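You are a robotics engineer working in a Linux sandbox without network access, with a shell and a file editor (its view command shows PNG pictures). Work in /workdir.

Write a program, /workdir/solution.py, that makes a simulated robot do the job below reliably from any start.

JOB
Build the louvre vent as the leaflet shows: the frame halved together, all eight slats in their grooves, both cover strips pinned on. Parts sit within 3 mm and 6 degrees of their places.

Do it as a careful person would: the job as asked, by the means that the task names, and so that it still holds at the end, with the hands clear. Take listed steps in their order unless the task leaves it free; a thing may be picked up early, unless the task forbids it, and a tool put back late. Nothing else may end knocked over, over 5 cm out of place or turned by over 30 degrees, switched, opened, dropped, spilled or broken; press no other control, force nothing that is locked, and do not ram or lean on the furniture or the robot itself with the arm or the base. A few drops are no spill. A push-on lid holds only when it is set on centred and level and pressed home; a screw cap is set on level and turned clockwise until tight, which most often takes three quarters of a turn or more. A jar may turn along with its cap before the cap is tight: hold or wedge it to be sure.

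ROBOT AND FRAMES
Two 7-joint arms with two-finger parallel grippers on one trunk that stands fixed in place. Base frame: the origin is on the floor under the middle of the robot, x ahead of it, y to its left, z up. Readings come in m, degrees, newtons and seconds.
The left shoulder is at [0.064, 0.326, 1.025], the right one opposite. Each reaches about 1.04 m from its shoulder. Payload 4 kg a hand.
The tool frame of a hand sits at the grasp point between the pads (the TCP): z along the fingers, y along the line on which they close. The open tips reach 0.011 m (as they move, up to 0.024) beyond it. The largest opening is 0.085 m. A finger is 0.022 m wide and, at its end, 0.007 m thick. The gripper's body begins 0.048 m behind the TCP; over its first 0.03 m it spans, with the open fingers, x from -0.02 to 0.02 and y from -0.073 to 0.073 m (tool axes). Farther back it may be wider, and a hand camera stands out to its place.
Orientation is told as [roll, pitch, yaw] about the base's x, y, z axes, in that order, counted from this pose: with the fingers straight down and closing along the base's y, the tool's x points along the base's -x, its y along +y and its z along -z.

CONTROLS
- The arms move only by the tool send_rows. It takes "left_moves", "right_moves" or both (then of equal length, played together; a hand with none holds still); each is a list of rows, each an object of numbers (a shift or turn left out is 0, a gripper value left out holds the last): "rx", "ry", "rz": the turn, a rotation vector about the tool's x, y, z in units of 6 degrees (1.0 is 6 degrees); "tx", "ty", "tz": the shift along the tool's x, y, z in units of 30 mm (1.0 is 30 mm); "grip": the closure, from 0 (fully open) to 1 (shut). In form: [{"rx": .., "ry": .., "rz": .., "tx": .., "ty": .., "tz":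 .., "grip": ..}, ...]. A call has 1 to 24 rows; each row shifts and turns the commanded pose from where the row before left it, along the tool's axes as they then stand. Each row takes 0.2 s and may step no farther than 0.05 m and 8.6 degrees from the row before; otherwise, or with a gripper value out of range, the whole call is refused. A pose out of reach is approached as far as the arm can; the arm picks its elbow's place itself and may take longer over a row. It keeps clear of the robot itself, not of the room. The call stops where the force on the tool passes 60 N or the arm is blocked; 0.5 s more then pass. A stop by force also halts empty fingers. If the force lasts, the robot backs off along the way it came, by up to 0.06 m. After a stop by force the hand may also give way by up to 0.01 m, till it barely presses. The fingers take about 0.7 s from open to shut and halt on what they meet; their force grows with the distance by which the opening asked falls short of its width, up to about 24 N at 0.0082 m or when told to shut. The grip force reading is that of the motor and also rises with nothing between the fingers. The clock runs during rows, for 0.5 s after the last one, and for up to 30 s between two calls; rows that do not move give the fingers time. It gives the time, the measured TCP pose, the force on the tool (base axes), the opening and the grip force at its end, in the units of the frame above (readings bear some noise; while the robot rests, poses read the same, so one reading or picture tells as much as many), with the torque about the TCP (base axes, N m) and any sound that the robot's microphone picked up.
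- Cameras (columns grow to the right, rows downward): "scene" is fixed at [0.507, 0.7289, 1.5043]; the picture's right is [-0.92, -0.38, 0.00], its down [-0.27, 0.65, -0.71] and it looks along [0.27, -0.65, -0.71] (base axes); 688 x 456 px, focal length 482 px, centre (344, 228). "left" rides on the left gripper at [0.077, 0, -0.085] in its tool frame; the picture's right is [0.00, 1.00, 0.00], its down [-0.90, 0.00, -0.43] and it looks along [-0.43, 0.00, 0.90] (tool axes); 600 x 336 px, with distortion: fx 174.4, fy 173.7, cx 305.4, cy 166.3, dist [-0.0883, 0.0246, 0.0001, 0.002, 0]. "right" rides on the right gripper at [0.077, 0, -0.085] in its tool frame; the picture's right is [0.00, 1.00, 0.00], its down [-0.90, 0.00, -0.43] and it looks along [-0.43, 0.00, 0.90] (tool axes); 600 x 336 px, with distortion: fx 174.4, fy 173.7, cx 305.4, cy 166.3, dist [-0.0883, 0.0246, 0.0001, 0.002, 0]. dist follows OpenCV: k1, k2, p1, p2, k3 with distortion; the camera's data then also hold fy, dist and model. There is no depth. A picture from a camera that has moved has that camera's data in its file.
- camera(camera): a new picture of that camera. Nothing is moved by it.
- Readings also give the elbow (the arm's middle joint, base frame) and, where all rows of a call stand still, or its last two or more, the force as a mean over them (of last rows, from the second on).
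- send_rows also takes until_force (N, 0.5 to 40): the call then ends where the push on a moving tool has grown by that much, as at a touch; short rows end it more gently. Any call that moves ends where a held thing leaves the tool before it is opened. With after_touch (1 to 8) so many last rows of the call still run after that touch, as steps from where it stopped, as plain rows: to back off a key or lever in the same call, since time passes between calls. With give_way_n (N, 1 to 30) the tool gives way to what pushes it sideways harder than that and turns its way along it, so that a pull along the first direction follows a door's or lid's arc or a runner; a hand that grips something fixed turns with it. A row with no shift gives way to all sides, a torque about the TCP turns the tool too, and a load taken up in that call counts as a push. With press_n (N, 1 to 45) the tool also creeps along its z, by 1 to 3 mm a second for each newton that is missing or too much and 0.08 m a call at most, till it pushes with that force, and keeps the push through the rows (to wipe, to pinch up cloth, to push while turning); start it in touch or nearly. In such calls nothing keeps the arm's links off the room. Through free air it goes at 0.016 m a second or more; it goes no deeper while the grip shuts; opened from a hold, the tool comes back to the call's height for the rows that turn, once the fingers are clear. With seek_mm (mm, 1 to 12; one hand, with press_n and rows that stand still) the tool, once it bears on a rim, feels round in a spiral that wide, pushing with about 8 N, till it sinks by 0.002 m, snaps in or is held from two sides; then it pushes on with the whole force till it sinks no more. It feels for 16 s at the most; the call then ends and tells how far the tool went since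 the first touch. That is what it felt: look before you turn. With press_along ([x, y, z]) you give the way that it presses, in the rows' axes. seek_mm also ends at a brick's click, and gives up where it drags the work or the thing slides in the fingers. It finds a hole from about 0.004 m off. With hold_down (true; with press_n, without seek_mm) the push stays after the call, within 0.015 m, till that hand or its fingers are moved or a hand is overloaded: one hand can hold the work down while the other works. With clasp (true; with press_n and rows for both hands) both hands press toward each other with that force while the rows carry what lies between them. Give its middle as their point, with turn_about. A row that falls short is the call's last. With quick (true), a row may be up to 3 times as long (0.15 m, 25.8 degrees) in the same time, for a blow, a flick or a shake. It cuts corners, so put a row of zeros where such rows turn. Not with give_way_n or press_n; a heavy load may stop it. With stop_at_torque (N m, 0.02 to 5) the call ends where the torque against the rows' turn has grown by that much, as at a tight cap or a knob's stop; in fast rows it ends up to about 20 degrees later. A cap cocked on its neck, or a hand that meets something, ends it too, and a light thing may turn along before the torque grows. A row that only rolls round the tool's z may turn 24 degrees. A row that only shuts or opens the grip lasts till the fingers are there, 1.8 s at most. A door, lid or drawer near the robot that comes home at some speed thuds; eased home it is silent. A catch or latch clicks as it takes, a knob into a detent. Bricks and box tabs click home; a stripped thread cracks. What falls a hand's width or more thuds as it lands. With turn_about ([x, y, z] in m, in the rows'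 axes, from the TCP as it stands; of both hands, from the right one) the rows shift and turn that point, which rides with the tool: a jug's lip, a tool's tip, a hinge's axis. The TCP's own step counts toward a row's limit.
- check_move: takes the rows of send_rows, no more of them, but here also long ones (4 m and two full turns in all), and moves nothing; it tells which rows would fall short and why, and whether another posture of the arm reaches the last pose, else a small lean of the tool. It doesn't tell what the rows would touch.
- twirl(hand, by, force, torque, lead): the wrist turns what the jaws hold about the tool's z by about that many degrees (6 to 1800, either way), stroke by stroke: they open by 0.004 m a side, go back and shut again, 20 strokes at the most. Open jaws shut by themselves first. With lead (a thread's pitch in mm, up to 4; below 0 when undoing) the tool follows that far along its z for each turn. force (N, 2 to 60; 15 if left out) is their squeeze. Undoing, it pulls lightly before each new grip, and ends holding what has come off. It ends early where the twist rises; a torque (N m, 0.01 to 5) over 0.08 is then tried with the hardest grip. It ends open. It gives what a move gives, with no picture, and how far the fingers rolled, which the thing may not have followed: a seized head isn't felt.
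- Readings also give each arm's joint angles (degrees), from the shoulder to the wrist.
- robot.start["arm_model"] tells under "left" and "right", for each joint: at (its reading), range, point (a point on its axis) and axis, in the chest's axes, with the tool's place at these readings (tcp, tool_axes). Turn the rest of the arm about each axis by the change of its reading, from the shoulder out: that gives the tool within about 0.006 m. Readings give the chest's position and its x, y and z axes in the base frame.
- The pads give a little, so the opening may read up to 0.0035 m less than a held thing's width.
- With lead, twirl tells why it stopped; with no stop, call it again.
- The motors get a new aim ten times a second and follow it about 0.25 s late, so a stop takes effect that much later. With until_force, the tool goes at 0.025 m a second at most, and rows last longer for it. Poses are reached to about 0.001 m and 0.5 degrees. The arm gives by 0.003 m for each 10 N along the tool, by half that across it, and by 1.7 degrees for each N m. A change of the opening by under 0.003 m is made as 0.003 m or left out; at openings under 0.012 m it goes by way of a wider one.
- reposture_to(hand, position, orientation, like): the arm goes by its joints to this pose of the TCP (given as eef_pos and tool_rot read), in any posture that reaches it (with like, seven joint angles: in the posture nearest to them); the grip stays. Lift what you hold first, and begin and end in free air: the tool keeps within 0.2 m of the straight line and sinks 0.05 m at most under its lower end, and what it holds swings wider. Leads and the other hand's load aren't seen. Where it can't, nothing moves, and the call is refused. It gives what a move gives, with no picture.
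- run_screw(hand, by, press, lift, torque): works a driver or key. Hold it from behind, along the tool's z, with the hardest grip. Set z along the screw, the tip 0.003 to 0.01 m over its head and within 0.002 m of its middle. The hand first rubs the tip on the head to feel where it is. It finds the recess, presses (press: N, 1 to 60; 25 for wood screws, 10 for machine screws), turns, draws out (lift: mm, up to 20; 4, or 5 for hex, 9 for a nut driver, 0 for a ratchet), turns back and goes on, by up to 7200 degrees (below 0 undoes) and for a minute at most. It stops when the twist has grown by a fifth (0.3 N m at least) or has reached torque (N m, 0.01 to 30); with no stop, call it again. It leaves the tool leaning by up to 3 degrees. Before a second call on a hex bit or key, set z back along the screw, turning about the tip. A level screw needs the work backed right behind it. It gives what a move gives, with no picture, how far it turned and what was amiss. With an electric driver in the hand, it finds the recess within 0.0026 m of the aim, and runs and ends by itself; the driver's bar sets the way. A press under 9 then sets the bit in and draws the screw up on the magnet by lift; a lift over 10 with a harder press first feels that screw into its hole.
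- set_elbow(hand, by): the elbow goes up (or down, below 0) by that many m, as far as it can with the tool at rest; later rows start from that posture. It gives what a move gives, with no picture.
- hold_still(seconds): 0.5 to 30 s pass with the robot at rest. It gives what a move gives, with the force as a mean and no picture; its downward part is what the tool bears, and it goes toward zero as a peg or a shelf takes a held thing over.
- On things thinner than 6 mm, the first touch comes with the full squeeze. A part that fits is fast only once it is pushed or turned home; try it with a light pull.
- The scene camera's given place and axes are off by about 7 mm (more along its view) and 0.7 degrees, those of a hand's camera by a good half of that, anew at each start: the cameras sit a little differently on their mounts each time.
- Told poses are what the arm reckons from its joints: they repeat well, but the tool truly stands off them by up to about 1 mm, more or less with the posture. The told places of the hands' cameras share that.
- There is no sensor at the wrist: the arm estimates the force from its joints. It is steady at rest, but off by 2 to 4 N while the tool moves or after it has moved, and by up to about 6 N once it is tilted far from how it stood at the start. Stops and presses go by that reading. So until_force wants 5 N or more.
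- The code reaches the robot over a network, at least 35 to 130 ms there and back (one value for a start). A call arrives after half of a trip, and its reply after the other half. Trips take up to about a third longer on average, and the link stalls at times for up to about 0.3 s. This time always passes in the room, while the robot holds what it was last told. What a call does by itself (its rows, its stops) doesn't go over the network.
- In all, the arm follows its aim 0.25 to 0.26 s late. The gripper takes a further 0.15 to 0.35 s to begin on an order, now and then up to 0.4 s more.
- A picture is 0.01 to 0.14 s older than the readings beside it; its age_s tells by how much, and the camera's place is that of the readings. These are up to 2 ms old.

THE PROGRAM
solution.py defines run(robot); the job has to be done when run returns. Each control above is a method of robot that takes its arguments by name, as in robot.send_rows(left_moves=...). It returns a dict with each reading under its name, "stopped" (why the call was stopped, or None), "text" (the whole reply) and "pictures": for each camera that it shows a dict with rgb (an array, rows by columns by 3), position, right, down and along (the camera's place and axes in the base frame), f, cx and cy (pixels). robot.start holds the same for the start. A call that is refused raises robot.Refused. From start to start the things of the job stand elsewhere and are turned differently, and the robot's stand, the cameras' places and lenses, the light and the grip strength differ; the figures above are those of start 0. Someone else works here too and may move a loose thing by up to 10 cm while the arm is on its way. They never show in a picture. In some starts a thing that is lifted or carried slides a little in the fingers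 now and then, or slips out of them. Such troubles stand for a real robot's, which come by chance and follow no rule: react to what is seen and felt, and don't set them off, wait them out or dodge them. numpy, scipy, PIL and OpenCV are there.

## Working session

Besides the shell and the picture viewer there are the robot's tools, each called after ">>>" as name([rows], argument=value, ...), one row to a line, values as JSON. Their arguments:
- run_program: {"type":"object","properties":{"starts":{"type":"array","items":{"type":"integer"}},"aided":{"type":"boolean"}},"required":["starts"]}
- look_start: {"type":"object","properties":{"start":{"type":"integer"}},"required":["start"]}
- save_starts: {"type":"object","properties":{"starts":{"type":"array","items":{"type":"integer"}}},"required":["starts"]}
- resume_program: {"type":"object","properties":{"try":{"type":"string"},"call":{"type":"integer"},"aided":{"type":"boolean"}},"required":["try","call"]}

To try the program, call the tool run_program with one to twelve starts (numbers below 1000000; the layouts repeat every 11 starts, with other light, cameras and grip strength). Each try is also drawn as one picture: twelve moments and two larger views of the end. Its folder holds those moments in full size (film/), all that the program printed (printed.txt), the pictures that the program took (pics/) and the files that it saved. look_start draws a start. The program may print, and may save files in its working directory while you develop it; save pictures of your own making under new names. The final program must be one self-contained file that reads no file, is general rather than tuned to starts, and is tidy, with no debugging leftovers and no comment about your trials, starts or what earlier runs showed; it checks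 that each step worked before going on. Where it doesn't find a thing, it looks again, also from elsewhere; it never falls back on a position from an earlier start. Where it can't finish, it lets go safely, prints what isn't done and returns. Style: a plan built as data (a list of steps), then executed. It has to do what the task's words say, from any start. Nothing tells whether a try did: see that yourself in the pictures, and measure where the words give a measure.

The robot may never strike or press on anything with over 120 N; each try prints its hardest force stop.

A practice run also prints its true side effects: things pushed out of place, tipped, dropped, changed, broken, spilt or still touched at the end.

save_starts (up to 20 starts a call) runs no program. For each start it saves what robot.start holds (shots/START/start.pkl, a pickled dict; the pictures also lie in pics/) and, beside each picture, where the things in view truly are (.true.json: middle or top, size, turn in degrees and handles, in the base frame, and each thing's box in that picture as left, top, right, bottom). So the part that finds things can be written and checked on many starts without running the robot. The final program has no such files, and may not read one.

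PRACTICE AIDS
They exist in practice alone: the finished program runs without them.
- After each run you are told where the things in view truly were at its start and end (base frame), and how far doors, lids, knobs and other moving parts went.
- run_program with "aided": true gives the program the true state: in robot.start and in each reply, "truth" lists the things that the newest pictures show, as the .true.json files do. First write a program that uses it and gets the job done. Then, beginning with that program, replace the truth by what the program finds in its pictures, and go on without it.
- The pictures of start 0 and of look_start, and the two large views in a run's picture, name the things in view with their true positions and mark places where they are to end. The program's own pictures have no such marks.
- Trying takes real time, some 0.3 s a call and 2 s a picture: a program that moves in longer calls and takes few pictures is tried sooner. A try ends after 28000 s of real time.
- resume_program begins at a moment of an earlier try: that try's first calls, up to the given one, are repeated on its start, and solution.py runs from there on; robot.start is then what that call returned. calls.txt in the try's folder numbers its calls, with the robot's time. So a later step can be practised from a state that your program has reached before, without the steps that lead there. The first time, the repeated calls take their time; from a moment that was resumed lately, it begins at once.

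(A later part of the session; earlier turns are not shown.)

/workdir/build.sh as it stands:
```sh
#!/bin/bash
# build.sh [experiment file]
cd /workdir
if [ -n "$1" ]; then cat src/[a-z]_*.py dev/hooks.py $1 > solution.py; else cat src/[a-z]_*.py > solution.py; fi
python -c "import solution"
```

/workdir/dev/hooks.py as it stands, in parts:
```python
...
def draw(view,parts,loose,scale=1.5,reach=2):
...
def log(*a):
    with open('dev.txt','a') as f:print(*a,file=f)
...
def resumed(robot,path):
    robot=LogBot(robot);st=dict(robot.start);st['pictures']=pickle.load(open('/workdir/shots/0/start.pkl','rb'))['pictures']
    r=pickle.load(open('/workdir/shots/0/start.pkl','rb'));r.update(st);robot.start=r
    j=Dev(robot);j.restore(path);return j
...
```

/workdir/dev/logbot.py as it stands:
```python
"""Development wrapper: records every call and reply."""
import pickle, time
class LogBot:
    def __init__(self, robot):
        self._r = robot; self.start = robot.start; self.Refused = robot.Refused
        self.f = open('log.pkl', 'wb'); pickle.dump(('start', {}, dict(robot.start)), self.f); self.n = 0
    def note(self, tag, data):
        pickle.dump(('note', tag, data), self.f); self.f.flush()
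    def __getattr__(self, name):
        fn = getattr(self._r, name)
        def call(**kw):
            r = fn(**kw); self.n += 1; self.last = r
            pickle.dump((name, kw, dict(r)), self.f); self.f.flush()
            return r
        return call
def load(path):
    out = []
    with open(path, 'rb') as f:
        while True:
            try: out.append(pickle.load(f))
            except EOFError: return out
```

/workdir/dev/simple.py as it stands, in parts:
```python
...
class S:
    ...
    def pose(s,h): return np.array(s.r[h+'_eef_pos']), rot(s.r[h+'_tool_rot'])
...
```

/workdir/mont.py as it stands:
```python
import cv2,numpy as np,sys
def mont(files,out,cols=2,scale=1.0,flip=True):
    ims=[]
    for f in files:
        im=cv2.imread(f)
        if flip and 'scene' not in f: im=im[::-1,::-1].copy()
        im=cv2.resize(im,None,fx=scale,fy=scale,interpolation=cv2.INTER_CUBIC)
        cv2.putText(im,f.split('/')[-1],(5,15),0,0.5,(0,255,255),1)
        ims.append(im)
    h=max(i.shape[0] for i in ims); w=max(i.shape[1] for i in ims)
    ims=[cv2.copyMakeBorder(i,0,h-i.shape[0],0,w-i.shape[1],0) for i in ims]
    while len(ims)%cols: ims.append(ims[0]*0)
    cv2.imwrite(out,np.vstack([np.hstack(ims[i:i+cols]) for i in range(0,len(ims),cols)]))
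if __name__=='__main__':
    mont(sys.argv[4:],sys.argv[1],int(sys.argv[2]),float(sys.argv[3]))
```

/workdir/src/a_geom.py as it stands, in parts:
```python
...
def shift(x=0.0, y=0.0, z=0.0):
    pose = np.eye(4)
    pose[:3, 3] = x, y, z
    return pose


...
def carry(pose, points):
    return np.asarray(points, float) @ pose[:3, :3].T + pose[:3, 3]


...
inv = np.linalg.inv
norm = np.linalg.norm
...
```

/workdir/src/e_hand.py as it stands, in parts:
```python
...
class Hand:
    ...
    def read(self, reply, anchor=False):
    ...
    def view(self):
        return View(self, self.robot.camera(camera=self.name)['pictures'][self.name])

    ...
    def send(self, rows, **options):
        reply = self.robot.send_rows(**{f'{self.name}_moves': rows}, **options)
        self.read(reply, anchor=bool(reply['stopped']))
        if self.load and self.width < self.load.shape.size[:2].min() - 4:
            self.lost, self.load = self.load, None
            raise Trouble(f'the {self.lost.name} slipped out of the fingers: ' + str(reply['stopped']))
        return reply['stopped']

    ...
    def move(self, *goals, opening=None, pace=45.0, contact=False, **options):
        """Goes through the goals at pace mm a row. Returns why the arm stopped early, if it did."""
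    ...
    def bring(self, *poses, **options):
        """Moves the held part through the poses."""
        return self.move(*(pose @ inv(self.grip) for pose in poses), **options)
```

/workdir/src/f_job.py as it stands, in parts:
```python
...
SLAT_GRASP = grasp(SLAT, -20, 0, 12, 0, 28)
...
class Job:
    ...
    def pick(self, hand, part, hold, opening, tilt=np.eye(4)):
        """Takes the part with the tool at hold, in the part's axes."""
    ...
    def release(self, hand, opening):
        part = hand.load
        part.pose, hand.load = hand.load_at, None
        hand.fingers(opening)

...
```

>>> run_program(starts=[0,1,3,4,5,6], aided=true)

```text
start 0: the program ran to its end; ended at 417 s after 265 calls; force stops 0; side effects: none; picture: runs/015_start0/film.png
truly, at the start (base frame, m): far vent side middle [0.849, -0.017, 0.762], turned -93.0 degrees; near vent side middle [0.565, 0.029, 0.762], turned -94.0 degrees; vent end middle [0.797, -0.232, 0.762], turned -95.0 degrees; cover strip middle [0.755, -0.345, 0.746], turned -2.0 degrees; vent end middle [0.721, -0.297, 0.762], turned -90.0 degrees; cover strip middle [0.768, -0.446, 0.746], turned 6.0 degrees; louvre slat middle [0.773, 0.446, 0.769], turned -98.0 degrees; louvre slat middle [0.769, 0.418, 0.769], turned -98.0 degrees; louvre slat middle [0.766, 0.389, 0.769], turned -98.0 degrees; louvre slat middle [0.762, 0.36, 0.769], turned -98.0 degrees; louvre slat middle [0.758, 0.331, 0.769], turned -98.0 degrees; louvre slat middle [0.754, 0.303, 0.769], turned -98.0 degrees; louvre slat middle [0.75, 0.274, 0.769], turned -98.0 degrees; louvre slat middle [0.746, 0.245, 0.769], turned -98.0 degrees; headed pin middle [0.606, 0.396, 0.769], turned -94.0 degrees;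 headed pin middle [0.603, 0.358, 0.769], turned -94.0 degrees
truly, at the end (base frame, m): far vent side middle [0.731, 0.034, 0.762], turned -96.0 degrees; near vent side middle [0.572, 0.052, 0.762], turned -96.0 degrees; vent end middle [0.666, 0.182, 0.762], turned -97.0 degrees; cover strip middle [0.731, 0.034, 0.79], turned 84.0 degrees; vent end middle [0.637, -0.096, 0.762], turned -96.0 degrees; cover strip middle [0.572, 0.052, 0.79], turned 84.0 degrees; louvre slat middle [0.64, -0.058, 0.764], turned -96.0 degrees; louvre slat middle [0.644, -0.03, 0.764], turned -96.0 degrees; louvre slat middle [0.647, -0.001, 0.764], turned -96.0 degrees; louvre slat middle [0.649, 0.028, 0.764], turned -96.0 degrees; louvre slat middle [0.717, 0.266, 0.775], turned -98.0 degrees; louvre slat middle [0.656, 0.086, 0.764], turned -96.0 degrees; louvre slat middle [0.659, 0.114, 0.764], turned -96.0 degrees; louvre slat middle [0.745, 0.244, 0.769], turned -98.0 degrees; headed pin middle [0.587, 0.191, 0.789], turned -98.0 degrees; headed pin middle [0.557, -0.087, 0.789], turned -109.0 degrees
slat 1 the slat 1 slipped out of the fingers: stopped in row 4 (left hand): the held thing left the tool; the commanded pose is now the measured one
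slat 4 the slat 4 slipped out of the fingers: stopped in row 7 (left hand): the held thing left the tool; the commanded pose is now the measured one

start 1: the program ran to its end; ended at 139 s after 92 calls; force stops 0; side effects: none; picture: runs/015_start1/film.png
truly, at the start (base frame, m): far vent side middle [0.838, -0.018, 0.762], turned -103.0 degrees; near vent side middle [0.655, 0.026, 0.762], turned -91.0 degrees; vent end middle [0.692, -0.223, 0.762], turned -90.0 degrees; cover strip middle [0.755, -0.344, 0.746], turned -3.0 degrees; vent end middle [0.733, -0.277, 0.762], turned -92.0 degrees; cover strip middle [0.726, -0.429, 0.746], turned 8.0 degrees; louvre slat middle [0.736, 0.452, 0.769], turned -91.0 degrees; louvre slat middle [0.736, 0.423, 0.769], turned -91.0 degrees; louvre slat middle [0.735, 0.394, 0.769], turned -91.0 degrees; louvre slat middle [0.735, 0.365, 0.769], turned -91.0 degrees; louvre slat middle [0.734, 0.336, 0.769], turned -91.0 degrees; louvre slat middle [0.734, 0.307, 0.769], turned -91.0 degrees; louvre slat middle [0.733, 0.278, 0.769], turned -91.0 degrees; louvre slat middle [0.733, 0.249, 0.769], turned -91.0 degrees; headed pin middle [0.581, 0.366, 0.769], turned -78.0 degrees; headed pin middle [0.589, 0.329, 0.769], turned -78.0 degrees
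truly, at the end (base frame, m): far vent side middle [0.74, 0.009, 0.762], turned -99.0 degrees; near vent side middle [0.581, 0.034, 0.762], turned -99.0 degrees; vent end middle [0.683, 0.16, 0.762], turned -99.0 degrees; cover strip middle [0.755, -0.344, 0.746], turned -3.0 degrees; vent end middle [0.73, -0.277, 0.762], turned -92.0 degrees; cover strip middle [0.726, -0.429, 0.746], turned 8.0 degrees; louvre slat middle [0.736, 0.452, 0.769], turned -91.0 degrees; louvre slat middle [0.736, 0.423, 0.769], turned -91.0 degrees; louvre slat middle [0.735, 0.394, 0.769], turned -91.0 degrees; louvre slat middle [0.735, 0.365, 0.769], turned -91.0 degrees; louvre slat middle [0.734, 0.336, 0.769], turned -91.0 degrees; louvre slat middle [0.734, 0.307, 0.769], turned -91.0 degrees; louvre slat middle [0.733, 0.278, 0.769], turned -91.0 degrees; louvre slat middle [0.733, 0.249, 0.769], turned -91.0 degrees; headed pin middle [0.581, 0.366, 0.769], turned -78.0 degrees; headed pin middle [0.589, 0.329, 0.769], turned -78.0 degrees
end2 the end 2 slipped out of the fingers: stopped in row 2 (right hand): the held thing left the tool; the commanded pose is now the measured one

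start 3: the program ran to its end; ended at 473 s after 272 calls; force stops 0; side effects: none; picture: runs/015_start3/film.png
truly, at the start (base frame, m): far vent side middle [0.775, 0.002, 0.762], turned -91.0 degrees; near vent side middle [0.631, -0.016, 0.762], turned -90.0 degrees; vent end middle [0.732, -0.232, 0.762], turned -86.0 degrees; cover strip middle [0.811, -0.351, 0.746], turned 1.0 degrees; vent end middle [0.739, -0.277, 0.762], turned -89.0 degrees; cover strip middle [0.767, -0.419, 0.746], turned 4.0 degrees; louvre slat middle [0.778, 0.46, 0.769], turned -94.0 degrees; louvre slat middle [0.776, 0.431, 0.769], turned -94.0 degrees; louvre slat middle [0.774, 0.403, 0.769], turned -94.0 degrees; louvre slat middle [0.772, 0.374, 0.769], turned -94.0 degrees; louvre slat middle [0.77, 0.345, 0.769], turned -94.0 degrees; louvre slat middle [0.768, 0.316, 0.769], turned -94.0 degrees; louvre slat middle [0.766, 0.287, 0.769], turned -94.0 degrees; louvre slat middle [0.764, 0.258, 0.769], turned -94.0 degrees; headed pin middle [0.613, 0.386, 0.769], turned -76.0 degrees; headed pin middle [0.623, 0.349, 0.769], turned -76.0 degrees
truly, at the end (base frame, m): far vent side middle [0.73, 0.033, 0.762], turned -96.0 degrees; near vent side middle [0.571, 0.049, 0.762], turned -96.0 degrees; vent end middle [0.665, 0.18, 0.762], turned -96.0 degrees; cover strip middle [0.729, 0.033, 0.79], turned 84.0 degrees; vent end middle [0.636, -0.098, 0.762], turned -96.0 degrees; cover strip middle [0.57, 0.05, 0.79], turned 84.0 degrees; louvre slat middle [0.639, -0.06, 0.764], turned -96.0 degrees; louvre slat middle [0.643, -0.031, 0.764], turned -96.0 degrees; louvre slat middle [0.645, -0.002, 0.764], turned -96.0 degrees; louvre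 slat middle [0.649, 0.027, 0.764], turned -96.0 degrees; louvre slat middle [0.652, 0.055, 0.764], turned -96.0 degrees; louvre slat middle [0.654, 0.084, 0.764], turned -96.0 degrees; louvre slat middle [0.659, 0.113, 0.764], turned -96.0 degrees; louvre slat middle [0.662, 0.142, 0.764], turned -96.0 degrees; headed pin middle [0.585, 0.189, 0.789], turned -108.0 degrees; headed pin middle [0.556, -0.09, 0.789], turned -107.0 degrees

start 4: the program ran to its end; ended at 448 s after 285 calls; force stops 0; side effects: none; picture: runs/015_start4/film.png
truly, at the start (base frame, m): far vent side middle [0.788, -0.019, 0.762], turned -77.0 degrees; near vent side middle [0.695, 0.014, 0.762], turned -85.0 degrees; vent end middle [0.679, -0.232, 0.762], turned -93.0 degrees; cover strip middle [0.85, -0.345, 0.746], turned 3.0 degrees; vent end middle [0.681, -0.276, 0.762], turned -90.0 degrees; cover strip middle [0.719, -0.443, 0.746], turned -16.0 degrees; louvre slat middle [0.769, 0.437, 0.769], turned -93.0 degrees; louvre slat middle [0.767, 0.408, 0.769], turned -93.0 degrees; louvre slat middle [0.765, 0.379, 0.769], turned -93.0 degrees; louvre slat middle [0.764, 0.35, 0.769], turned -93.0 degrees; louvre slat middle [0.762, 0.321, 0.769], turned -93.0 degrees; louvre slat middle [0.76, 0.292, 0.769], turned -93.0 degrees; louvre slat middle [0.759, 0.263, 0.769], turned -93.0 degrees; louvre slat middle [0.757, 0.234, 0.769], turned -93.0 degrees; headed pin middle [0.575, 0.372, 0.769], turned -92.0 degrees; headed pin middle [0.574, 0.334, 0.769], turned -92.0 degrees
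truly, at the end (base frame, m): far vent side middle [0.731, 0.036, 0.762], turned -96.0 degrees; near vent side middle [0.572, 0.052, 0.762], turned -96.0 degrees; vent end middle [0.665, 0.183, 0.762], turned -96.0 degrees; cover strip middle [0.73, 0.038, 0.79], turned 84.0 degrees; vent end middle [0.638, -0.095, 0.762], turned -96.0 degrees; cover strip middle [0.572, 0.052, 0.79], turned 84.0 degrees; louvre slat middle [0.641, -0.057, 0.764], turned -96.0 degrees; louvre slat middle [0.643, -0.028, 0.764], turned -96.0 degrees; louvre slat middle [0.646, 0.001, 0.764], turned -96.0 degrees; louvre slat middle [0.649, 0.03, 0.764], turned -96.0 degrees; louvre slat middle [0.652, 0.058, 0.764], turned -96.0 degrees; louvre slat middle [0.655, 0.087, 0.764], turned -96.0 degrees; louvre slat middle [0.659, 0.116, 0.764], turned -96.0 degrees; louvre slat middle [0.661, 0.145, 0.764], turned -96.0 degrees; headed pin middle [0.586, 0.191, 0.789], turned -110.0 degrees; headed pin middle [0.558, -0.088, 0.789], turned -108.0 degrees

start 5: the program ran to its end; ended at 460 s after 272 calls; force stops 0; side effects: none; picture: runs/015_start5/film.png
truly, at the start (base frame, m): far vent side middle [0.791, -0.026, 0.762], turned -110.0 degrees; near vent side middle [0.603, -0.015, 0.762], turned -105.0 degrees; vent end middle [0.692, -0.224, 0.762], turned -91.0 degrees; cover strip middle [0.723, -0.334, 0.746], turned 0.0 degrees; vent end middle [0.663, -0.278, 0.762], turned -97.0 degrees; cover strip middle [0.784, -0.43, 0.746], turned -10.0 degrees; louvre slat middle [0.767, 0.404, 0.769], turned -102.0 degrees; louvre slat middle [0.761, 0.376, 0.769], turned -102.0 degrees; louvre slat middle [0.755, 0.347, 0.769], turned -102.0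 degrees; louvre slat middle [0.749, 0.319, 0.769], turned -102.0 degrees; louvre slat middle [0.743, 0.29, 0.769], turned -102.0 degrees; louvre slat middle [0.736, 0.262, 0.769], turned -102.0 degrees; louvre slat middle [0.73, 0.234, 0.769], turned -102.0 degrees; louvre slat middle [0.724, 0.205, 0.769], turned -102.0 degrees; headed pin middle [0.569, 0.306, 0.769], turned -82.0 degrees; headed pin middle [0.575, 0.268, 0.769], turned -82.0 degrees
truly, at the end (base frame, m): far vent side middle [0.79, -0.012, 0.762], turned -102.0 degrees; near vent side middle [0.633, 0.02, 0.762], turned -102.0 degrees; vent end middle [0.74, 0.141, 0.762], turned -102.0 degrees; cover strip middle [0.789, -0.011, 0.79], turned 78.0 degrees; vent end middle [0.683, -0.133, 0.762], turned -102.0 degrees; cover strip middle [0.634, 0.02, 0.79], turned 78.0 degrees; louvre slat middle [0.69, -0.096, 0.764], turned -101.0 degrees; louvre slat middle [0.696, -0.067, 0.764], turned -101.0 degrees; louvre slat middle [0.702, -0.039, 0.764], turned -101.0 degrees; louvre slat middle [0.708, -0.011, 0.764], turned -101.0 degrees; louvre slat middle [0.714, 0.018, 0.764], turned -101.0 degrees; louvre slat middle [0.72, 0.046, 0.764], turned -101.0 degrees; louvre slat middle [0.726, 0.074, 0.764], turned -101.0 degrees; louvre slat middle [0.732, 0.103, 0.764], turned -101.0 degrees; headed pin middle [0.662, 0.157, 0.789], turned -110.0 degrees; headed pin middle [0.605, -0.117, 0.789], turned -110.0 degrees

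start 6: the program ran to its end; ended at 467 s after 285 calls; force stops 0; side effects: none; picture: runs/015_start6/film.png
truly, at the start (base frame, m): far vent side middle [0.86, 0.005, 0.762], turned -93.0 degrees; near vent side middle [0.701, -0.022, 0.762], turned -97.0 degrees; vent end middle [0.657, -0.23, 0.762], turned -85.0 degrees; cover strip middle [0.742, -0.352, 0.746], turned -1.0 degrees; vent end middle [0.742, -0.279, 0.762], turned -88.0 degrees; cover strip middle [0.72, -0.427, 0.746], turned -7.0 degrees; louvre slat middle [0.788, 0.415, 0.769], turned -104.0 degrees; louvre slat middle [0.781, 0.387, 0.769], turned -104.0 degrees; louvre slat middle [0.774, 0.358, 0.769], turned -104.0 degrees; louvre slat middle [0.767, 0.33, 0.769], turned -104.0 degrees; louvre slat middle [0.76, 0.302, 0.769], turned -104.0 degrees; louvre slat middle [0.753, 0.274, 0.769], turned -104.0 degrees; louvre slat middle [0.746, 0.246, 0.769], turned -104.0 degrees; louvre slat middle [0.739, 0.218, 0.769], turned -104.0 degrees; headed pin middle [0.623, 0.38, 0.769], turned -90.0 degrees; headed pin middle [0.624, 0.342, 0.769], turned -90.0 degrees
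truly, at the end (base frame, m): far vent side middle [0.741, 0.009, 0.762], turned -100.0 degrees; near vent side middle [0.583, 0.035, 0.762], turned -99.0 degrees; vent end middle [0.685, 0.16, 0.762], turned -99.0 degrees; cover strip middle [0.742, 0.01, 0.79], turned 80.0 degrees; vent end middle [0.639, -0.116, 0.762], turned -99.0 degrees; cover strip middle [0.583, 0.036, 0.79], turned 81.0 degrees; louvre slat middle [0.645, -0.078, 0.764], turned -99.0 degrees; louvre slat middle [0.649, -0.05, 0.764], turned -99.0 degrees; louvre slat middle [0.655, -0.021, 0.764], turned -99.0 degrees; louvre slat middle [0.66, 0.007, 0.764], turned -99.0 degrees; louvre slat middle [0.664, 0.036, 0.764], turned -99.0 degrees; louvre slat middle [0.67, 0.065, 0.764], turned -99.0 degrees; louvre slat middle [0.674, 0.093, 0.764], turned -99.0 degrees; louvre slat middle [0.679, 0.122, 0.764], turned -99.0 degrees; headed pin middle [0.606, 0.174, 0.789], turned -110.0 degrees; headed pin middle [0.56, -0.103, 0.789], turned -111.0 degrees
```

```bash
cd /workdir; for s in 0 1 3 4 5 6; do echo "--- $s"; grep -E "BIG|TROUBLE|   at |stopped" runs/015_start$s/dev.txt | cut -c1-200; done; grep -B7 TROUBLE runs/015_start0/dev.txt | cut -c1-150;  grep -B4 -A3 TROUBLE runs/015_start1/dev.txt | cut -c1-150
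```

```text
--- 0
TROUBLE slat 1 the slat 1 slipped out of the fingers: stopped in row 4 (left hand): the held thing left the tool; the commanded pose is now the measured one
   at [715.4 249.7 853.9]
TROUBLE slat 4 the slat 4 slipped out of the fingers: stopped in row 7 (left hand): the held thing left the tool; the commanded pose is now the measured one
   at [680.1 199.3 865.6]
       TRUE pin 1 (array([-266.3,  397. ,  -54.4]), 'BIG', {'yaw': -94.0, 'tilt': 0, 'foot_top_z': [0.75, 0.788]})
       TRUE pin 2 (array([-199. ,  123.9,  -55.2]), 'BIG', {'yaw': -94.0, 'tilt': 0, 'foot_top_z': [0.75, 0.788]})
--- 1
       TRUE near side (array([-0.7,  1.1, -2.8]), 'BIG', {'yaw': -99.0, 'tilt': 0, 'foot_top_z': [0.745, 0.789]})
       TRUE near side (array([-0.6,  1.7, -1.9]), 'BIG', {'yaw': -99.0, 'tilt': 0, 'foot_top_z': [0.74, 0.784]})
       TRUE far side (array([-1.3,  1.2, -3.4]), 'BIG', {'yaw': -99.0, 'tilt': 0, 'foot_top_z': [0.746, 0.791]})
       TRUE near side (array([-0.4,  1.7, -1.9]), 'BIG', {'yaw': -99.0, 'tilt': 0, 'foot_top_z': [0.74, 0.784]})
TROUBLE end2 the end 2 slipped out of the fingers: stopped in row 2 (right hand): the held thing left the tool; the commanded pose is now the measured one
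   at [ 704.6 -274.4  866.5]
--- 3
       TRUE end 2 (array([ 1.8,  1.8, -0.5]), 'BIG', {'yaw': -96.0, 'tilt': 0, 'foot_top_z': [0.74, 0.784]})
       TRUE pin 1 (array([-244.1,  396.4,  -54.8]), 'BIG', {'yaw': -76.0, 'tilt': 0, 'foot_top_z': [0.75, 0.788]})
       TRUE pin 2 (array([-174.8,  123.7,  -55.7]), 'BIG', {'yaw': -76.0, 'tilt': 0, 'foot_top_z': [0.75, 0.788]})
--- 4
[98]   move right [511.6 -82.  804.5] err [-0.7   1.01 -6.57 -0.14 -0.43 -0.17] F [-0.2  2.   1.2] w 0.0 st 406 stopped in row 18 (right hand): the force on the tool changed by as much as was asked; t
       TRUE end 2 (array([ 2.2,  1. , -0.8]), 'BIG', {'yaw': -96.0, 'tilt': 0, 'foot_top_z': [0.74, 0.784]})
       TRUE pin 1 (array([-283.2,  361.7,  -54.1]), 'BIG', {'yaw': -92.0, 'tilt': 0, 'foot_top_z': [0.75, 0.788]})
       TRUE pin 2 (array([-214.4,   88.2,  -55.3]), 'BIG', {'yaw': -92.0, 'tilt': 0, 'foot_top_z': [0.75, 0.788]})
--- 5
       TRUE end 1 (array([-0.9, -0.4, -3.4]), 'BIG', {'yaw': -102.0, 'tilt': 0, 'foot_top_z': [0.79, 0.834]})
       TRUE pin 1 (array([-299.7,  324.1,  -58. ]), 'BIG', {'yaw': -82.0, 'tilt': 0, 'foot_top_z': [0.75, 0.788]})
       TRUE pin 2 (array([-277.3,   48.9,  -55.7]), 'BIG', {'yaw': -82.0, 'tilt': 0, 'foot_top_z': [0.75, 0.788]})
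--- 6
       TRUE slat 3 (array([-0.3,  2.3, -1.5]), 'BIG', {'yaw': -100.0, 'tilt': 36, 'foot_top_z': [0.792, 0.831]})
       TRUE pin 1 (array([-250.2,  411. ,  -55.4]), 'BIG', {'yaw': -90.0, 'tilt': 0, 'foot_top_z': [0.75, 0.788]})
       TRUE pin 2 (array([-199.5,  135.8,  -56. ]), 'BIG', {'yaw': -90.0, 'tilt': 0, 'foot_top_z': [0.75, 0.788]})
[91] ==== frame
[92]   move left [715.  249.6 853.9] err [ 0.28 -0.36 -0.2   0.17  0.1   0.13] F [0.1 0.5 0.7] w 16.1 st 525 
[93] look left warp [-0.    0.13 -0.09 -0.05 -0.    0.  ]
       slat 1  [ 0.24 -0.23  0.    0.   -0.   -0.18] [[25, 32], [6, 6]] 
       TRUE slat 1 (array([-0.5, -0.6,  0.3]), '', '')
[94]   move left [716.1 249.6 829.9] err [-0.77 -0.07 -0.49  0.08  0.05 -0.03] F [0.6 0.4 0. ] w 16.1 st 521 
[95]   move left [716.1 249.9 798.9] err [-0.25  0.22  0.36  0.08  0.05 -0.03] F [-0.3 -0.3  0.9] w 16.1 st 518 
TROUBLE slat 1 the slat 1 slipped out of the fingers: stopped in row 4 (left hand): the held thing left the tool; the commanded pose is now the measur
--
[127]   move left [725.9 336.  854.9] err [ 0.69  0.   -0.78 -0.06  0.26 -0.28] F [0.6 0.3 1. ] w 16.1 st 534 
[128] look left warp [ 0.01  0.06 -0.04 -0.02  0.    0.  ]
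       slat 4  [ 0.02  0.3   0.   -0.   -0.   -0.14] [[33, 36], [6, 6]] 
       TRUE slat 4 (array([ 0.2, -0.9,  0.3]), '', '')
[129]   move left [726.9 335.6 829.4] err [-0.21 -0.63 -0.37  0.02  0.12  0.04] F [0.8 0.2 1.1] w 16.1 st 529 
[130]   move left [726.3 335.7 798.5] err [ 0.76 -0.62  0.13  0.02  0.22  0.04] F [ 1.2 -0.3  1.2] w 16.1 st 526 
[132]   move left [726.2 335.3 854.3] err [ 0.22 -0.94 -0.63  0.01  0.18  0.05] F [ 0.6 -0.3 -0.1] w 7.9 st 534 
TROUBLE slat 4 the slat 4 slipped out of the fingers: stopped in row 7 (left hand): the held thing left the tool; the commanded pose is now the measur
       TRUE end 2 (array([ 1.3, -0. , -1.9]), '', '')
[85]   move right [ 705.3 -275.8  817.2] err [ 0.28  0.19  0.03  0.07  0.23 -0.06] F [ 0.1  2.9 -0.3] w 30.1 st 509 
[86]   move right [ 705.4 -275.8  787.8] err [-0.08  0.19 -0.46  0.02  0.23 -0.14] F [0.3 2.2 0.5] w 30.1 st 506 
[88]   move right [ 705.7 -275.1  847.4] err [-0.13  0.89  0.16 -0.1   0.1   0.05] F [-0.9  1.7 -3.9] w 19.9 st 513 
TROUBLE end2 the end 2 slipped out of the fingers: stopped in row 2 (right hand): the held thing left the tool; the commanded pose is now the measured
   at [ 704.6 -274.4  866.5]
[90] picture
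[92]   move right [ 703.9 -274.3  926.4] err [ 0.64  0.08 -0.23  0.    0.   -0.  ] F [-1.5  1.3 -2.7] w 0.0 st 531 
```

```bash
cd /workdir; cat > dev/held.py <<'E'
import sys,glob,re
for run in sorted(glob.glob(f'/workdir/runs/{sys.argv[1]}*')):
    L=open(run+'/dev.txt').read().split('\n');out=[];first=False;moved=None
    for l in L:
        if ' look ' in l:first=True
        if 'TRUE' in l and first:
            first=False;m=re.match(r' +TRUE (.*?) \(array\(\[(.*?)\]',l)
            if m and 'BIG' not in l*('pin ' in l):out.append(m[1].replace('cover ','')+':'+m[2].replace(' ',''))
    print(run[-10:],[l for l in L if 'table' in l],' | '.join(out));print()
E
python dev/held.py 015_start[015]; python mont.py v/a.png 3 1.0 $(ls runs/015_start0/pics/*scene.png | tail -2) $(ls runs/015_start1/pics/*scene.png | tail -1)
```

```text
015_start0 [] far side:0.4,-0.4,-0.2 | far side:-0.1,0.1,-0.1 | far side:-0.4,0.1,-0.2 | near side:-0.1,0.4,-0.2 | near side:0.3,-0.6,0.2 | near side:0.6,-0.3,-0.2 | end 1:0.2,-1.2,-0.2 | end 1:-0.6,-0.8,-1.4 | near side:0.9,-0.3,-0.2 | end 2:0.5,-0.6,-0.2 | end 2:-0.2,0.2,-0.5 | near side:0.,0.3,-0.2 | slat 1:-0.5,-0.6,0.3 | slat 2:-0.3,-0.2,0.3 | slat 2:-0.3,0.8,0.5 | slat 3:-0.1,0.2,0.3 | slat 3:-0.5,0.4,-0. | slat 4:0.2,-0.9,0.3 | slat 5:0.3,-0.5,0.3 | slat 5:-0.4,0.3,0.7 | slat 6:0.8,-0.1,0.3 | slat 6:0.5,0.3,0. | slat 7:-0.4,-0.1,0.3 | slat 7:-0.2,0.4,-0.8 | slat 8:-0.1,-0.7,0.3 | slat 8:0.1,0.5,-1.4 | strip 1:-0.,0.4,-0.2 | strip 1:-0.1,0.1,1.6 | strip 2:-0.4,0.7,-0.2 | strip 2:-0.1,0.,1.3 | pin 3:-0.8,-0.,-0.7 | pin 4:0.1,-0.6,-0.5

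015_start1 [] near side:-0.1,1.2,-1.9 | near side:-0.7,1.1,-2.8 | near side:-0.6,1.7,-1.9 | far side:-0.2,0.6,-1.9 | far side:-1.3,1.2,-3.4 | far side:-0.4,0.9,-1.9 | near side:-0.4,1.7,-1.9 | near side:0.4,1.2,-1.8 | near side:-0.5,1.1,-1.9 | end 1:0.5,0.,-1.9 | end 1:-0.3,0.8,-1.5 | near side:-0.,1.3,-1.9 | end 2:1.3,-0.,-1.9

015_start5 [] far side:-0.,-0.2,-0.1 | far side:0.3,-0.3,-1.2 | far side:0.1,0.,-0.1 | near side:0.6,0.6,-0.1 | near side:0.4,-0.2,0.4 | near side:0.3,-0.5,-0.1 | end 1:-0.3,-0.3,-0.1 | end 1:-0.9,-0.4,-3.4 | near side:-0.1,0.3,-0.1 | end 2:0.,-0.2,-0.1 | end 2:-0.7,0.,-0.6 | near side:0.3,0.1,-0.1 | slat 1:0.7,-1.,0.4 | slat 1:1.2,0.5,0.8 | slat 2:0.4,-0.1,0.4 | slat 2:0.6,0.6,0.4 | slat 3:0.5,-0.4,0.4 | slat 3:1.5,0.3,0.3 | slat 4:1.3,0.8,0.4 | slat 4:1.1,1.,1. | slat 5:1.5,-0.1,0.4 | slat 5:1.2,0.6,0. | slat 6:1.3,-0.4,0.4 | slat 6:0.7,1.7,-0.2 | slat 7:1.2,0.3,0.4 | slat 7:1.,0.8,0.3 | slat 8:0.7,-0.2,0.4 | slat 8:0.7,1.,0.2 | strip 1:0.5,0.1,-0.1 | strip 1:0.3,0.5,0.1 | strip 2:0.9,0.5,-0.1 | strip 2:0.1,0.5,0.7 | pin 3:0.2,-0.4,-0.8 | pin 4:0.1,-0.3,-0.4
```

View /workdir/v/a.png

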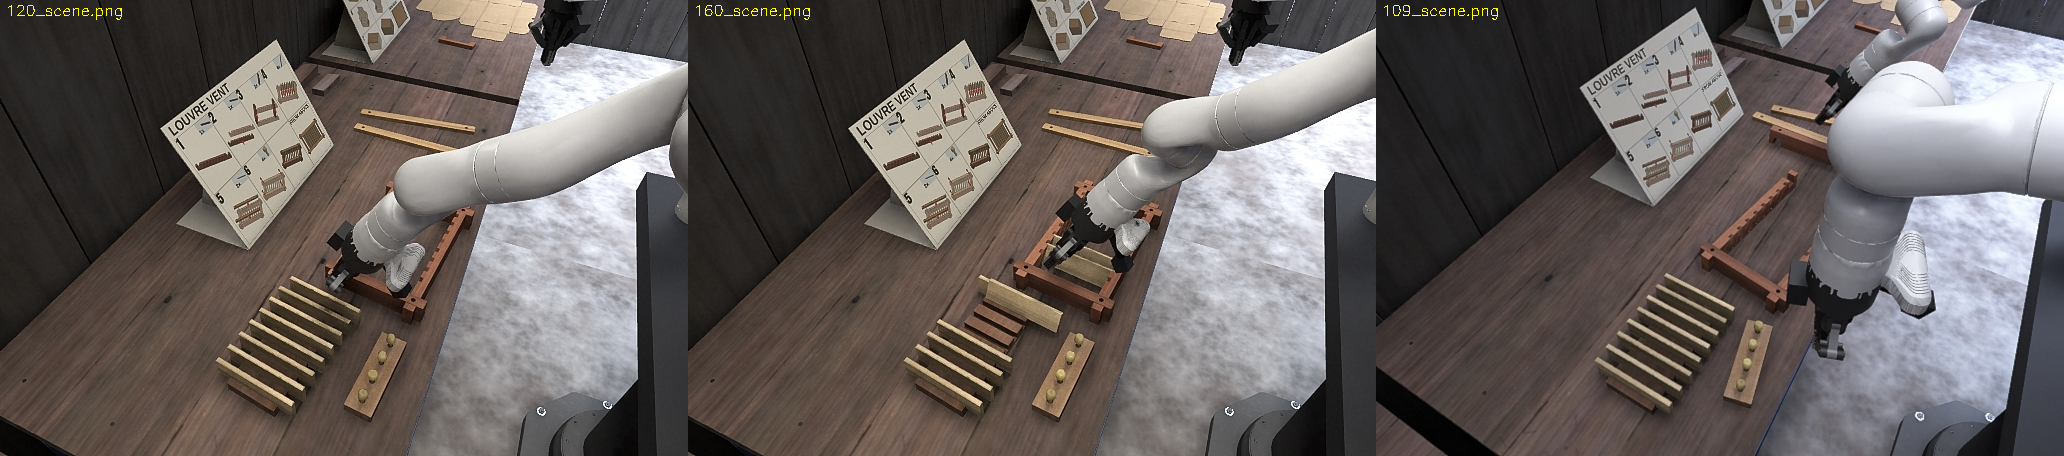

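```bash
cd /workdir; cat > dev/exp6.py <<'E'
def run(robot):
    j=resumed(robot,'/workdir/runs/015_start0/state0022.pkl');h=j.left;k=0
    def tr(s):
        v=h.view();T=[t for t in j.robot.last['truth'] if 'slat' in t['name']];t=max(T,key=lambda t:t['centre'][2])
        p=inv(h.warp)@h.pose@h.grip;e=(np.array(t['centre'])*1000-carry(p,(0,0,21)))@p[:3,:3]
        if norm(e)>2:cv2.imwrite(f'fit{j.robot.n:04d}.jpg',draw(v,[],[]))
        return j.robot.n,e.round(1),t['tilt'],t['foot_top_z']
    for i in range(40):
        s=j.slats[k];home=s.pose
        try:
            j.pick(h,s,SLAT_GRASP,16);t0=j.robot.r_time;stage='lift'
            h.move(shift(z=8)@h.at,pace=15);stage='lift2'
            h.move(shift(z=22)@h.at,pace=15);a=tr(s);stage='carry'
            h.move(*[home@shift(x,0,30)@SLAT_GRASP for x in(25,-25,25,-25,0)],pace=15);stage='hold'
            h.send([{}]*15);b=tr(s);stage='down'
            h.bring(home@shift(z=16));h.bring(home@shift(z=3),pace=4,until_force=10,contact=True);j.release(h,16);s.pose=home
            log('CYCLE',i,'%.1f'%(j.robot.r_time-t0),a,b)
        except Trouble as e:
            log('CYCLE',i,'TROUBLE',stage,'%.1f'%(j.robot.r_time-t0),e);s.pose=home;h.load=None
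            if 'slipped' not in str(e):k+=1
            if k>7:break
            h.move(shift(z=40)@h.at)
E
sed -i 's/self.n += 1; self.last = r/self.n += 1; self.last = r; self.r_time = r.get("time_s", self.__dict__.get("r_time"))/' dev/logbot.py; ./build.sh dev/exp6.py
```

```text
(no output)
```

>>> resume_program(try="runs/015_start0", call=22, aided=true)

```text
start 0: the program ran to its end; ended at 761 s after 554 calls; force stops 0; side effects: none; picture: runs/016_start0/film.png
truly, at the start (base frame, m): far vent side middle [0.849, -0.017, 0.762], turned -93.0 degrees; near vent side middle [0.565, 0.029, 0.762], turned -94.0 degrees; vent end middle [0.797, -0.232, 0.762], turned -95.0 degrees; cover strip middle [0.755, -0.345, 0.746], turned -2.0 degrees; vent end middle [0.721, -0.297, 0.762], turned -90.0 degrees; cover strip middle [0.768, -0.446, 0.746], turned 6.0 degrees; louvre slat middle [0.773, 0.446, 0.769], turned -98.0 degrees; louvre slat middle [0.769, 0.418, 0.769], turned -98.0 degrees; louvre slat middle [0.766, 0.389, 0.769], turned -98.0 degrees; louvre slat middle [0.762, 0.36, 0.769], turned -98.0 degrees; louvre slat middle [0.758, 0.331, 0.769], turned -98.0 degrees; louvre slat middle [0.754, 0.303, 0.769], turned -98.0 degrees; louvre slat middle [0.75, 0.274, 0.769], turned -98.0 degrees; louvre slat middle [0.746, 0.245, 0.769], turned -98.0 degrees; headed pin middle [0.606, 0.396, 0.769], turned -94.0 degrees; headed pin middle [0.603, 0.358, 0.769], turned -94.0 degrees
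truly, at the end (base frame, m): far vent side middle [0.849, -0.017, 0.762], turned -93.0 degrees; near vent side middle [0.565, 0.029, 0.762], turned -94.0 degrees; vent end middle [0.797, -0.232, 0.762], turned -95.0 degrees; cover strip middle [0.755, -0.345, 0.746], turned -2.0 degrees; vent end middle [0.721, -0.297, 0.762], turned -90.0 degrees; cover strip middle [0.768, -0.446, 0.746], turned 6.0 degrees; louvre slat middle [0.774, 0.447, 0.769], turned -98.0 degrees; louvre slat middle [0.77, 0.418, 0.769], turned -98.0 degrees; louvre slat middle [0.766, 0.389, 0.769], turned -98.0 degrees; louvre slat middle [0.762, 0.361, 0.769], turned -98.0 degrees; louvre slat middle [0.758, 0.332, 0.769], turned -98.0 degrees; louvre slat middle [0.754, 0.303, 0.769], turned -98.0 degrees; louvre slat middle [0.75, 0.275, 0.769], turned -98.0 degrees; louvre slat middle [0.746, 0.246, 0.769], turned -98.0 degrees; headed pin middle [0.606, 0.396, 0.769], turned -94.0 degrees; headed pin middle [0.603, 0.358, 0.769], turned -94.0 degrees
```

```bash
cd /workdir; grep CYCLE runs/016_start0/dev.txt | sed 's/array//g' | cut -c1-170
```

```text
CYCLE 0 TROUBLE lift2 1.9 the slat 1 slipped out of the fingers: stopped in row 2 (left hand): the held thing left the tool; the commanded pose is now the measured one
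CYCLE 1 12.5 (38, ([-0.2,  0.1, -0.4]), 0, [0.778, 0.82]) (41, ([ 0.1, -0.1, -0.7]), 1, [0.777, 0.82])
CYCLE 2 13.9 (52, ([-0.2, -0.1,  0.6]), 0, [0.777, 0.819]) (55, ([-0.1,  0.3,  0.3]), 0, [0.777, 0.819])
CYCLE 3 13.8 (66, ([0.5, 0.9, 0.5]), 0, [0.778, 0.82]) (69, ([0.8, 0.1, 0.8]), 0, [0.777, 0.82])
CYCLE 4 14.0 (80, ([-1.3,  0.1,  0.1]), 1, [0.777, 0.819]) (83, ([-0.5,  0.1,  0.5]), 0, [0.778, 0.82])
CYCLE 5 13.0 (94, ([-0.1,  0.2, -0.2]), 0, [0.778, 0.82]) (97, ([-0.4, -0.1, -0.8]), 0, [0.778, 0.82])
CYCLE 6 13.8 (108, ([ 0.1,  0.3, -1. ]), 0, [0.776, 0.818]) (111, ([-0.3, -0.1, -1.4]), 1, [0.776, 0.819])
CYCLE 7 13.2 (122, ([ 0.3, -0.4,  0.5]), 0, [0.778, 0.82]) (125, ([0.5, 0. , 0.1]), 0, [0.778, 0.82])
CYCLE 8 12.5 (136, ([-0.4, -0.1, -0.5]), 0, [0.778, 0.821]) (139, ([-0.5, -0.2,  0.3]), 0, [0.778, 0.82])
CYCLE 9 12.8 (150, ([-0.1,  0.1,  0.7]), 1, [0.779, 0.821]) (153, ([ 0.3, -0. ,  0.4]), 0, [0.778, 0.82])
CYCLE 10 13.3 (164, ([-0.5, -0. , -0.2]), 0, [0.777, 0.82]) (167, ([-0.5, -0.1,  0.6]), 0, [0.778, 0.82])
CYCLE 11 13.1 (178, ([ 0.1, -0.3,  1. ]), 0, [0.779, 0.821]) (181, ([0.2, 0.5, 0.2]), 1, [0.778, 0.821])
CYCLE 12 12.5 (192, ([0.9, 0. , 0.1]), 0, [0.778, 0.82]) (195, ([0.6, 0.3, 0.3]), 0, [0.778, 0.82])
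CYCLE 13 12.4 (206, ([ 0.6, -0.2,  0.8]), 1, [0.779, 0.821]) (209, ([1.2, 0.4, 0.6]), 0, [0.778, 0.82])
CYCLE 14 12.4 (220, ([-0.4,  0.5, -0.1]), 0, [0.778, 0.82]) (223, ([-0.2,  0.2, -0. ]), 0, [0.778, 0.82])
CYCLE 15 12.6 (234, ([-0. , -0.5,  0.3]), 0, [0.778, 0.82]) (237, ([-0.2, -0.2,  0.2]), 1, [0.778, 0.821])
CYCLE 16 12.4 (248, ([0.8, 0.6, 0.1]), 0, [0.779, 0.821]) (251, ([0.7, 0.5, 0.4]), 1, [0.777, 0.821])
CYCLE 17 12.7 (262, ([-0.7,  0.3,  0. ]), 0, [0.778, 0.82]) (265, ([-0.3,  0.2, -0.3]), 0, [0.778, 0.821])
CYCLE 18 12.4 (276, ([ 0.6, -0. ,  0.3]), 0, [0.779, 0.821]) (279, ([1.1, 0.4, 0.6]), 0, [0.779, 0.821])
CYCLE 19 12.5 (290, ([ 0.3,  0.9, -1.4]), 0, [0.777, 0.819]) (293, ([-0.6, -0.2, -1.4]), 0, [0.777, 0.82])
CYCLE 20 12.3 (304, ([ 0.7,  0.5, -0. ]), 0, [0.777, 0.82]) (307, ([0.6, 0.4, 0. ]), 0, [0.777, 0.82])
CYCLE 21 13.4 (318, ([ 0.2, -0.5,  0.2]), 0, [0.778, 0.82]) (321, ([-0.1,  0. , -0.4]), 0, [0.777, 0.82])
CYCLE 22 12.5 (332, ([-0.4,  0.1,  0. ]), 0, [0.778, 0.821]) (335, ([-0.9, -0.2, -1.9]), 3, [0.773, 0.822])
CYCLE 23 13.4 (346, ([-0.6, -0.1,  0.2]), 0, [0.778, 0.82]) (349, ([0.3, 0.3, 0.5]), 0, [0.778, 0.82])
CYCLE 24 12.6 (360, ([ 0.1,  0.1, -0.7]), 0, [0.778, 0.82]) (363, ([-0.8, -0.2, -0.7]), 0, [0.778, 0.82])
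CYCLE 25 12.5 (374, ([ 0.8, -0.4, -0.4]), 0, [0.778, 0.82]) (377, ([ 0.6,  0.2, -0.1]), 0, [0.778, 0.82])
CYCLE 26 13.3 (388, ([-0.9, -0.2, -0.6]), 0, [0.776, 0.818]) (391, ([-0.9,  0.1, -0.6]), 0, [0.777, 0.819])
CYCLE 27 13.5 (402, ([ 0.1, -0.1, -0.2]), 0, [0.778, 0.821]) (405, ([0.8, 0.2, 0.3]), 0, [0.778, 0.82])
CYCLE 28 12.5 (416, ([ 0.3,  0.4, -1.1]), 1, [0.778, 0.82]) (419, ([ 0.1,  0. , -0.9]), 0, [0.778, 0.82])
CYCLE 29 13.7 (430, ([ 0.2, -0.4, -0.2]), 0, [0.777, 0.819]) (433, ([-0.7, -0.3, -4.4]), 4, [0.768, 0.821])
CYCLE 30 12.6 (444, ([-0.3, -0.1, -0. ]), 0, [0.777, 0.819]) (447, ([-0.3, -0.1,  0.3]), 0, [0.777, 0.819])
CYCLE 31 12.6 (458, ([0.7, 0.2, 0.5]), 0, [0.778, 0.82]) (461, ([-0.4, -0.2,  0.7]), 0, [0.778, 0.82])
CYCLE 32 12.3 (472, ([0.1, 0.2, 0.1]), 0, [0.778, 0.82]) (475, ([ 0.4,  0.1, -0.3]), 0, [0.778, 0.821])
CYCLE 33 13.4 (486, ([-0.4, -0. , -0.2]), 0, [0.777, 0.82]) (489, ([-0.2, -0.4, -0.1]), 0, [0.777, 0.819])
CYCLE 34 13.4 (500, ([ 0.4, -0.2,  1.2]), 0, [0.778, 0.82]) (503, ([0. , 0.2, 1.3]), 0, [0.778, 0.82])
CYCLE 35 12.4 (514, ([-0.8, -0.1,  0.1]), 0, [0.778, 0.82]) (517, ([-0.1,  0.5, -0.1]), 0, [0.778, 0.82])
CYCLE 36 12.4 (528, ([0.3, 0. , 0.6]), 1, [0.778, 0.82]) (531, ([-0.2,  0.2,  0.2]), 0, [0.778, 0.82])
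CYCLE 37 12.4 (542, ([-0.1,  0.2, -1. ]), 0, [0.777, 0.819]) (545, ([ 0.2,  0.3, -2.2]), 2, [0.773, 0.821])
CYCLE 38 12.3 (556, ([ 0.4,  0.3, -0. ]), 0, [0.778, 0.82]) (559, ([0.2, 0.4, 0.7]), 0, [0.778, 0.82])
CYCLE 39 12.3 (570, ([ 0.3, -0.1,  0. ]), 0, [0.778, 0.82]) (573, ([0.2, 0.2, 0.3]), 0, [0.778, 0.82])
```

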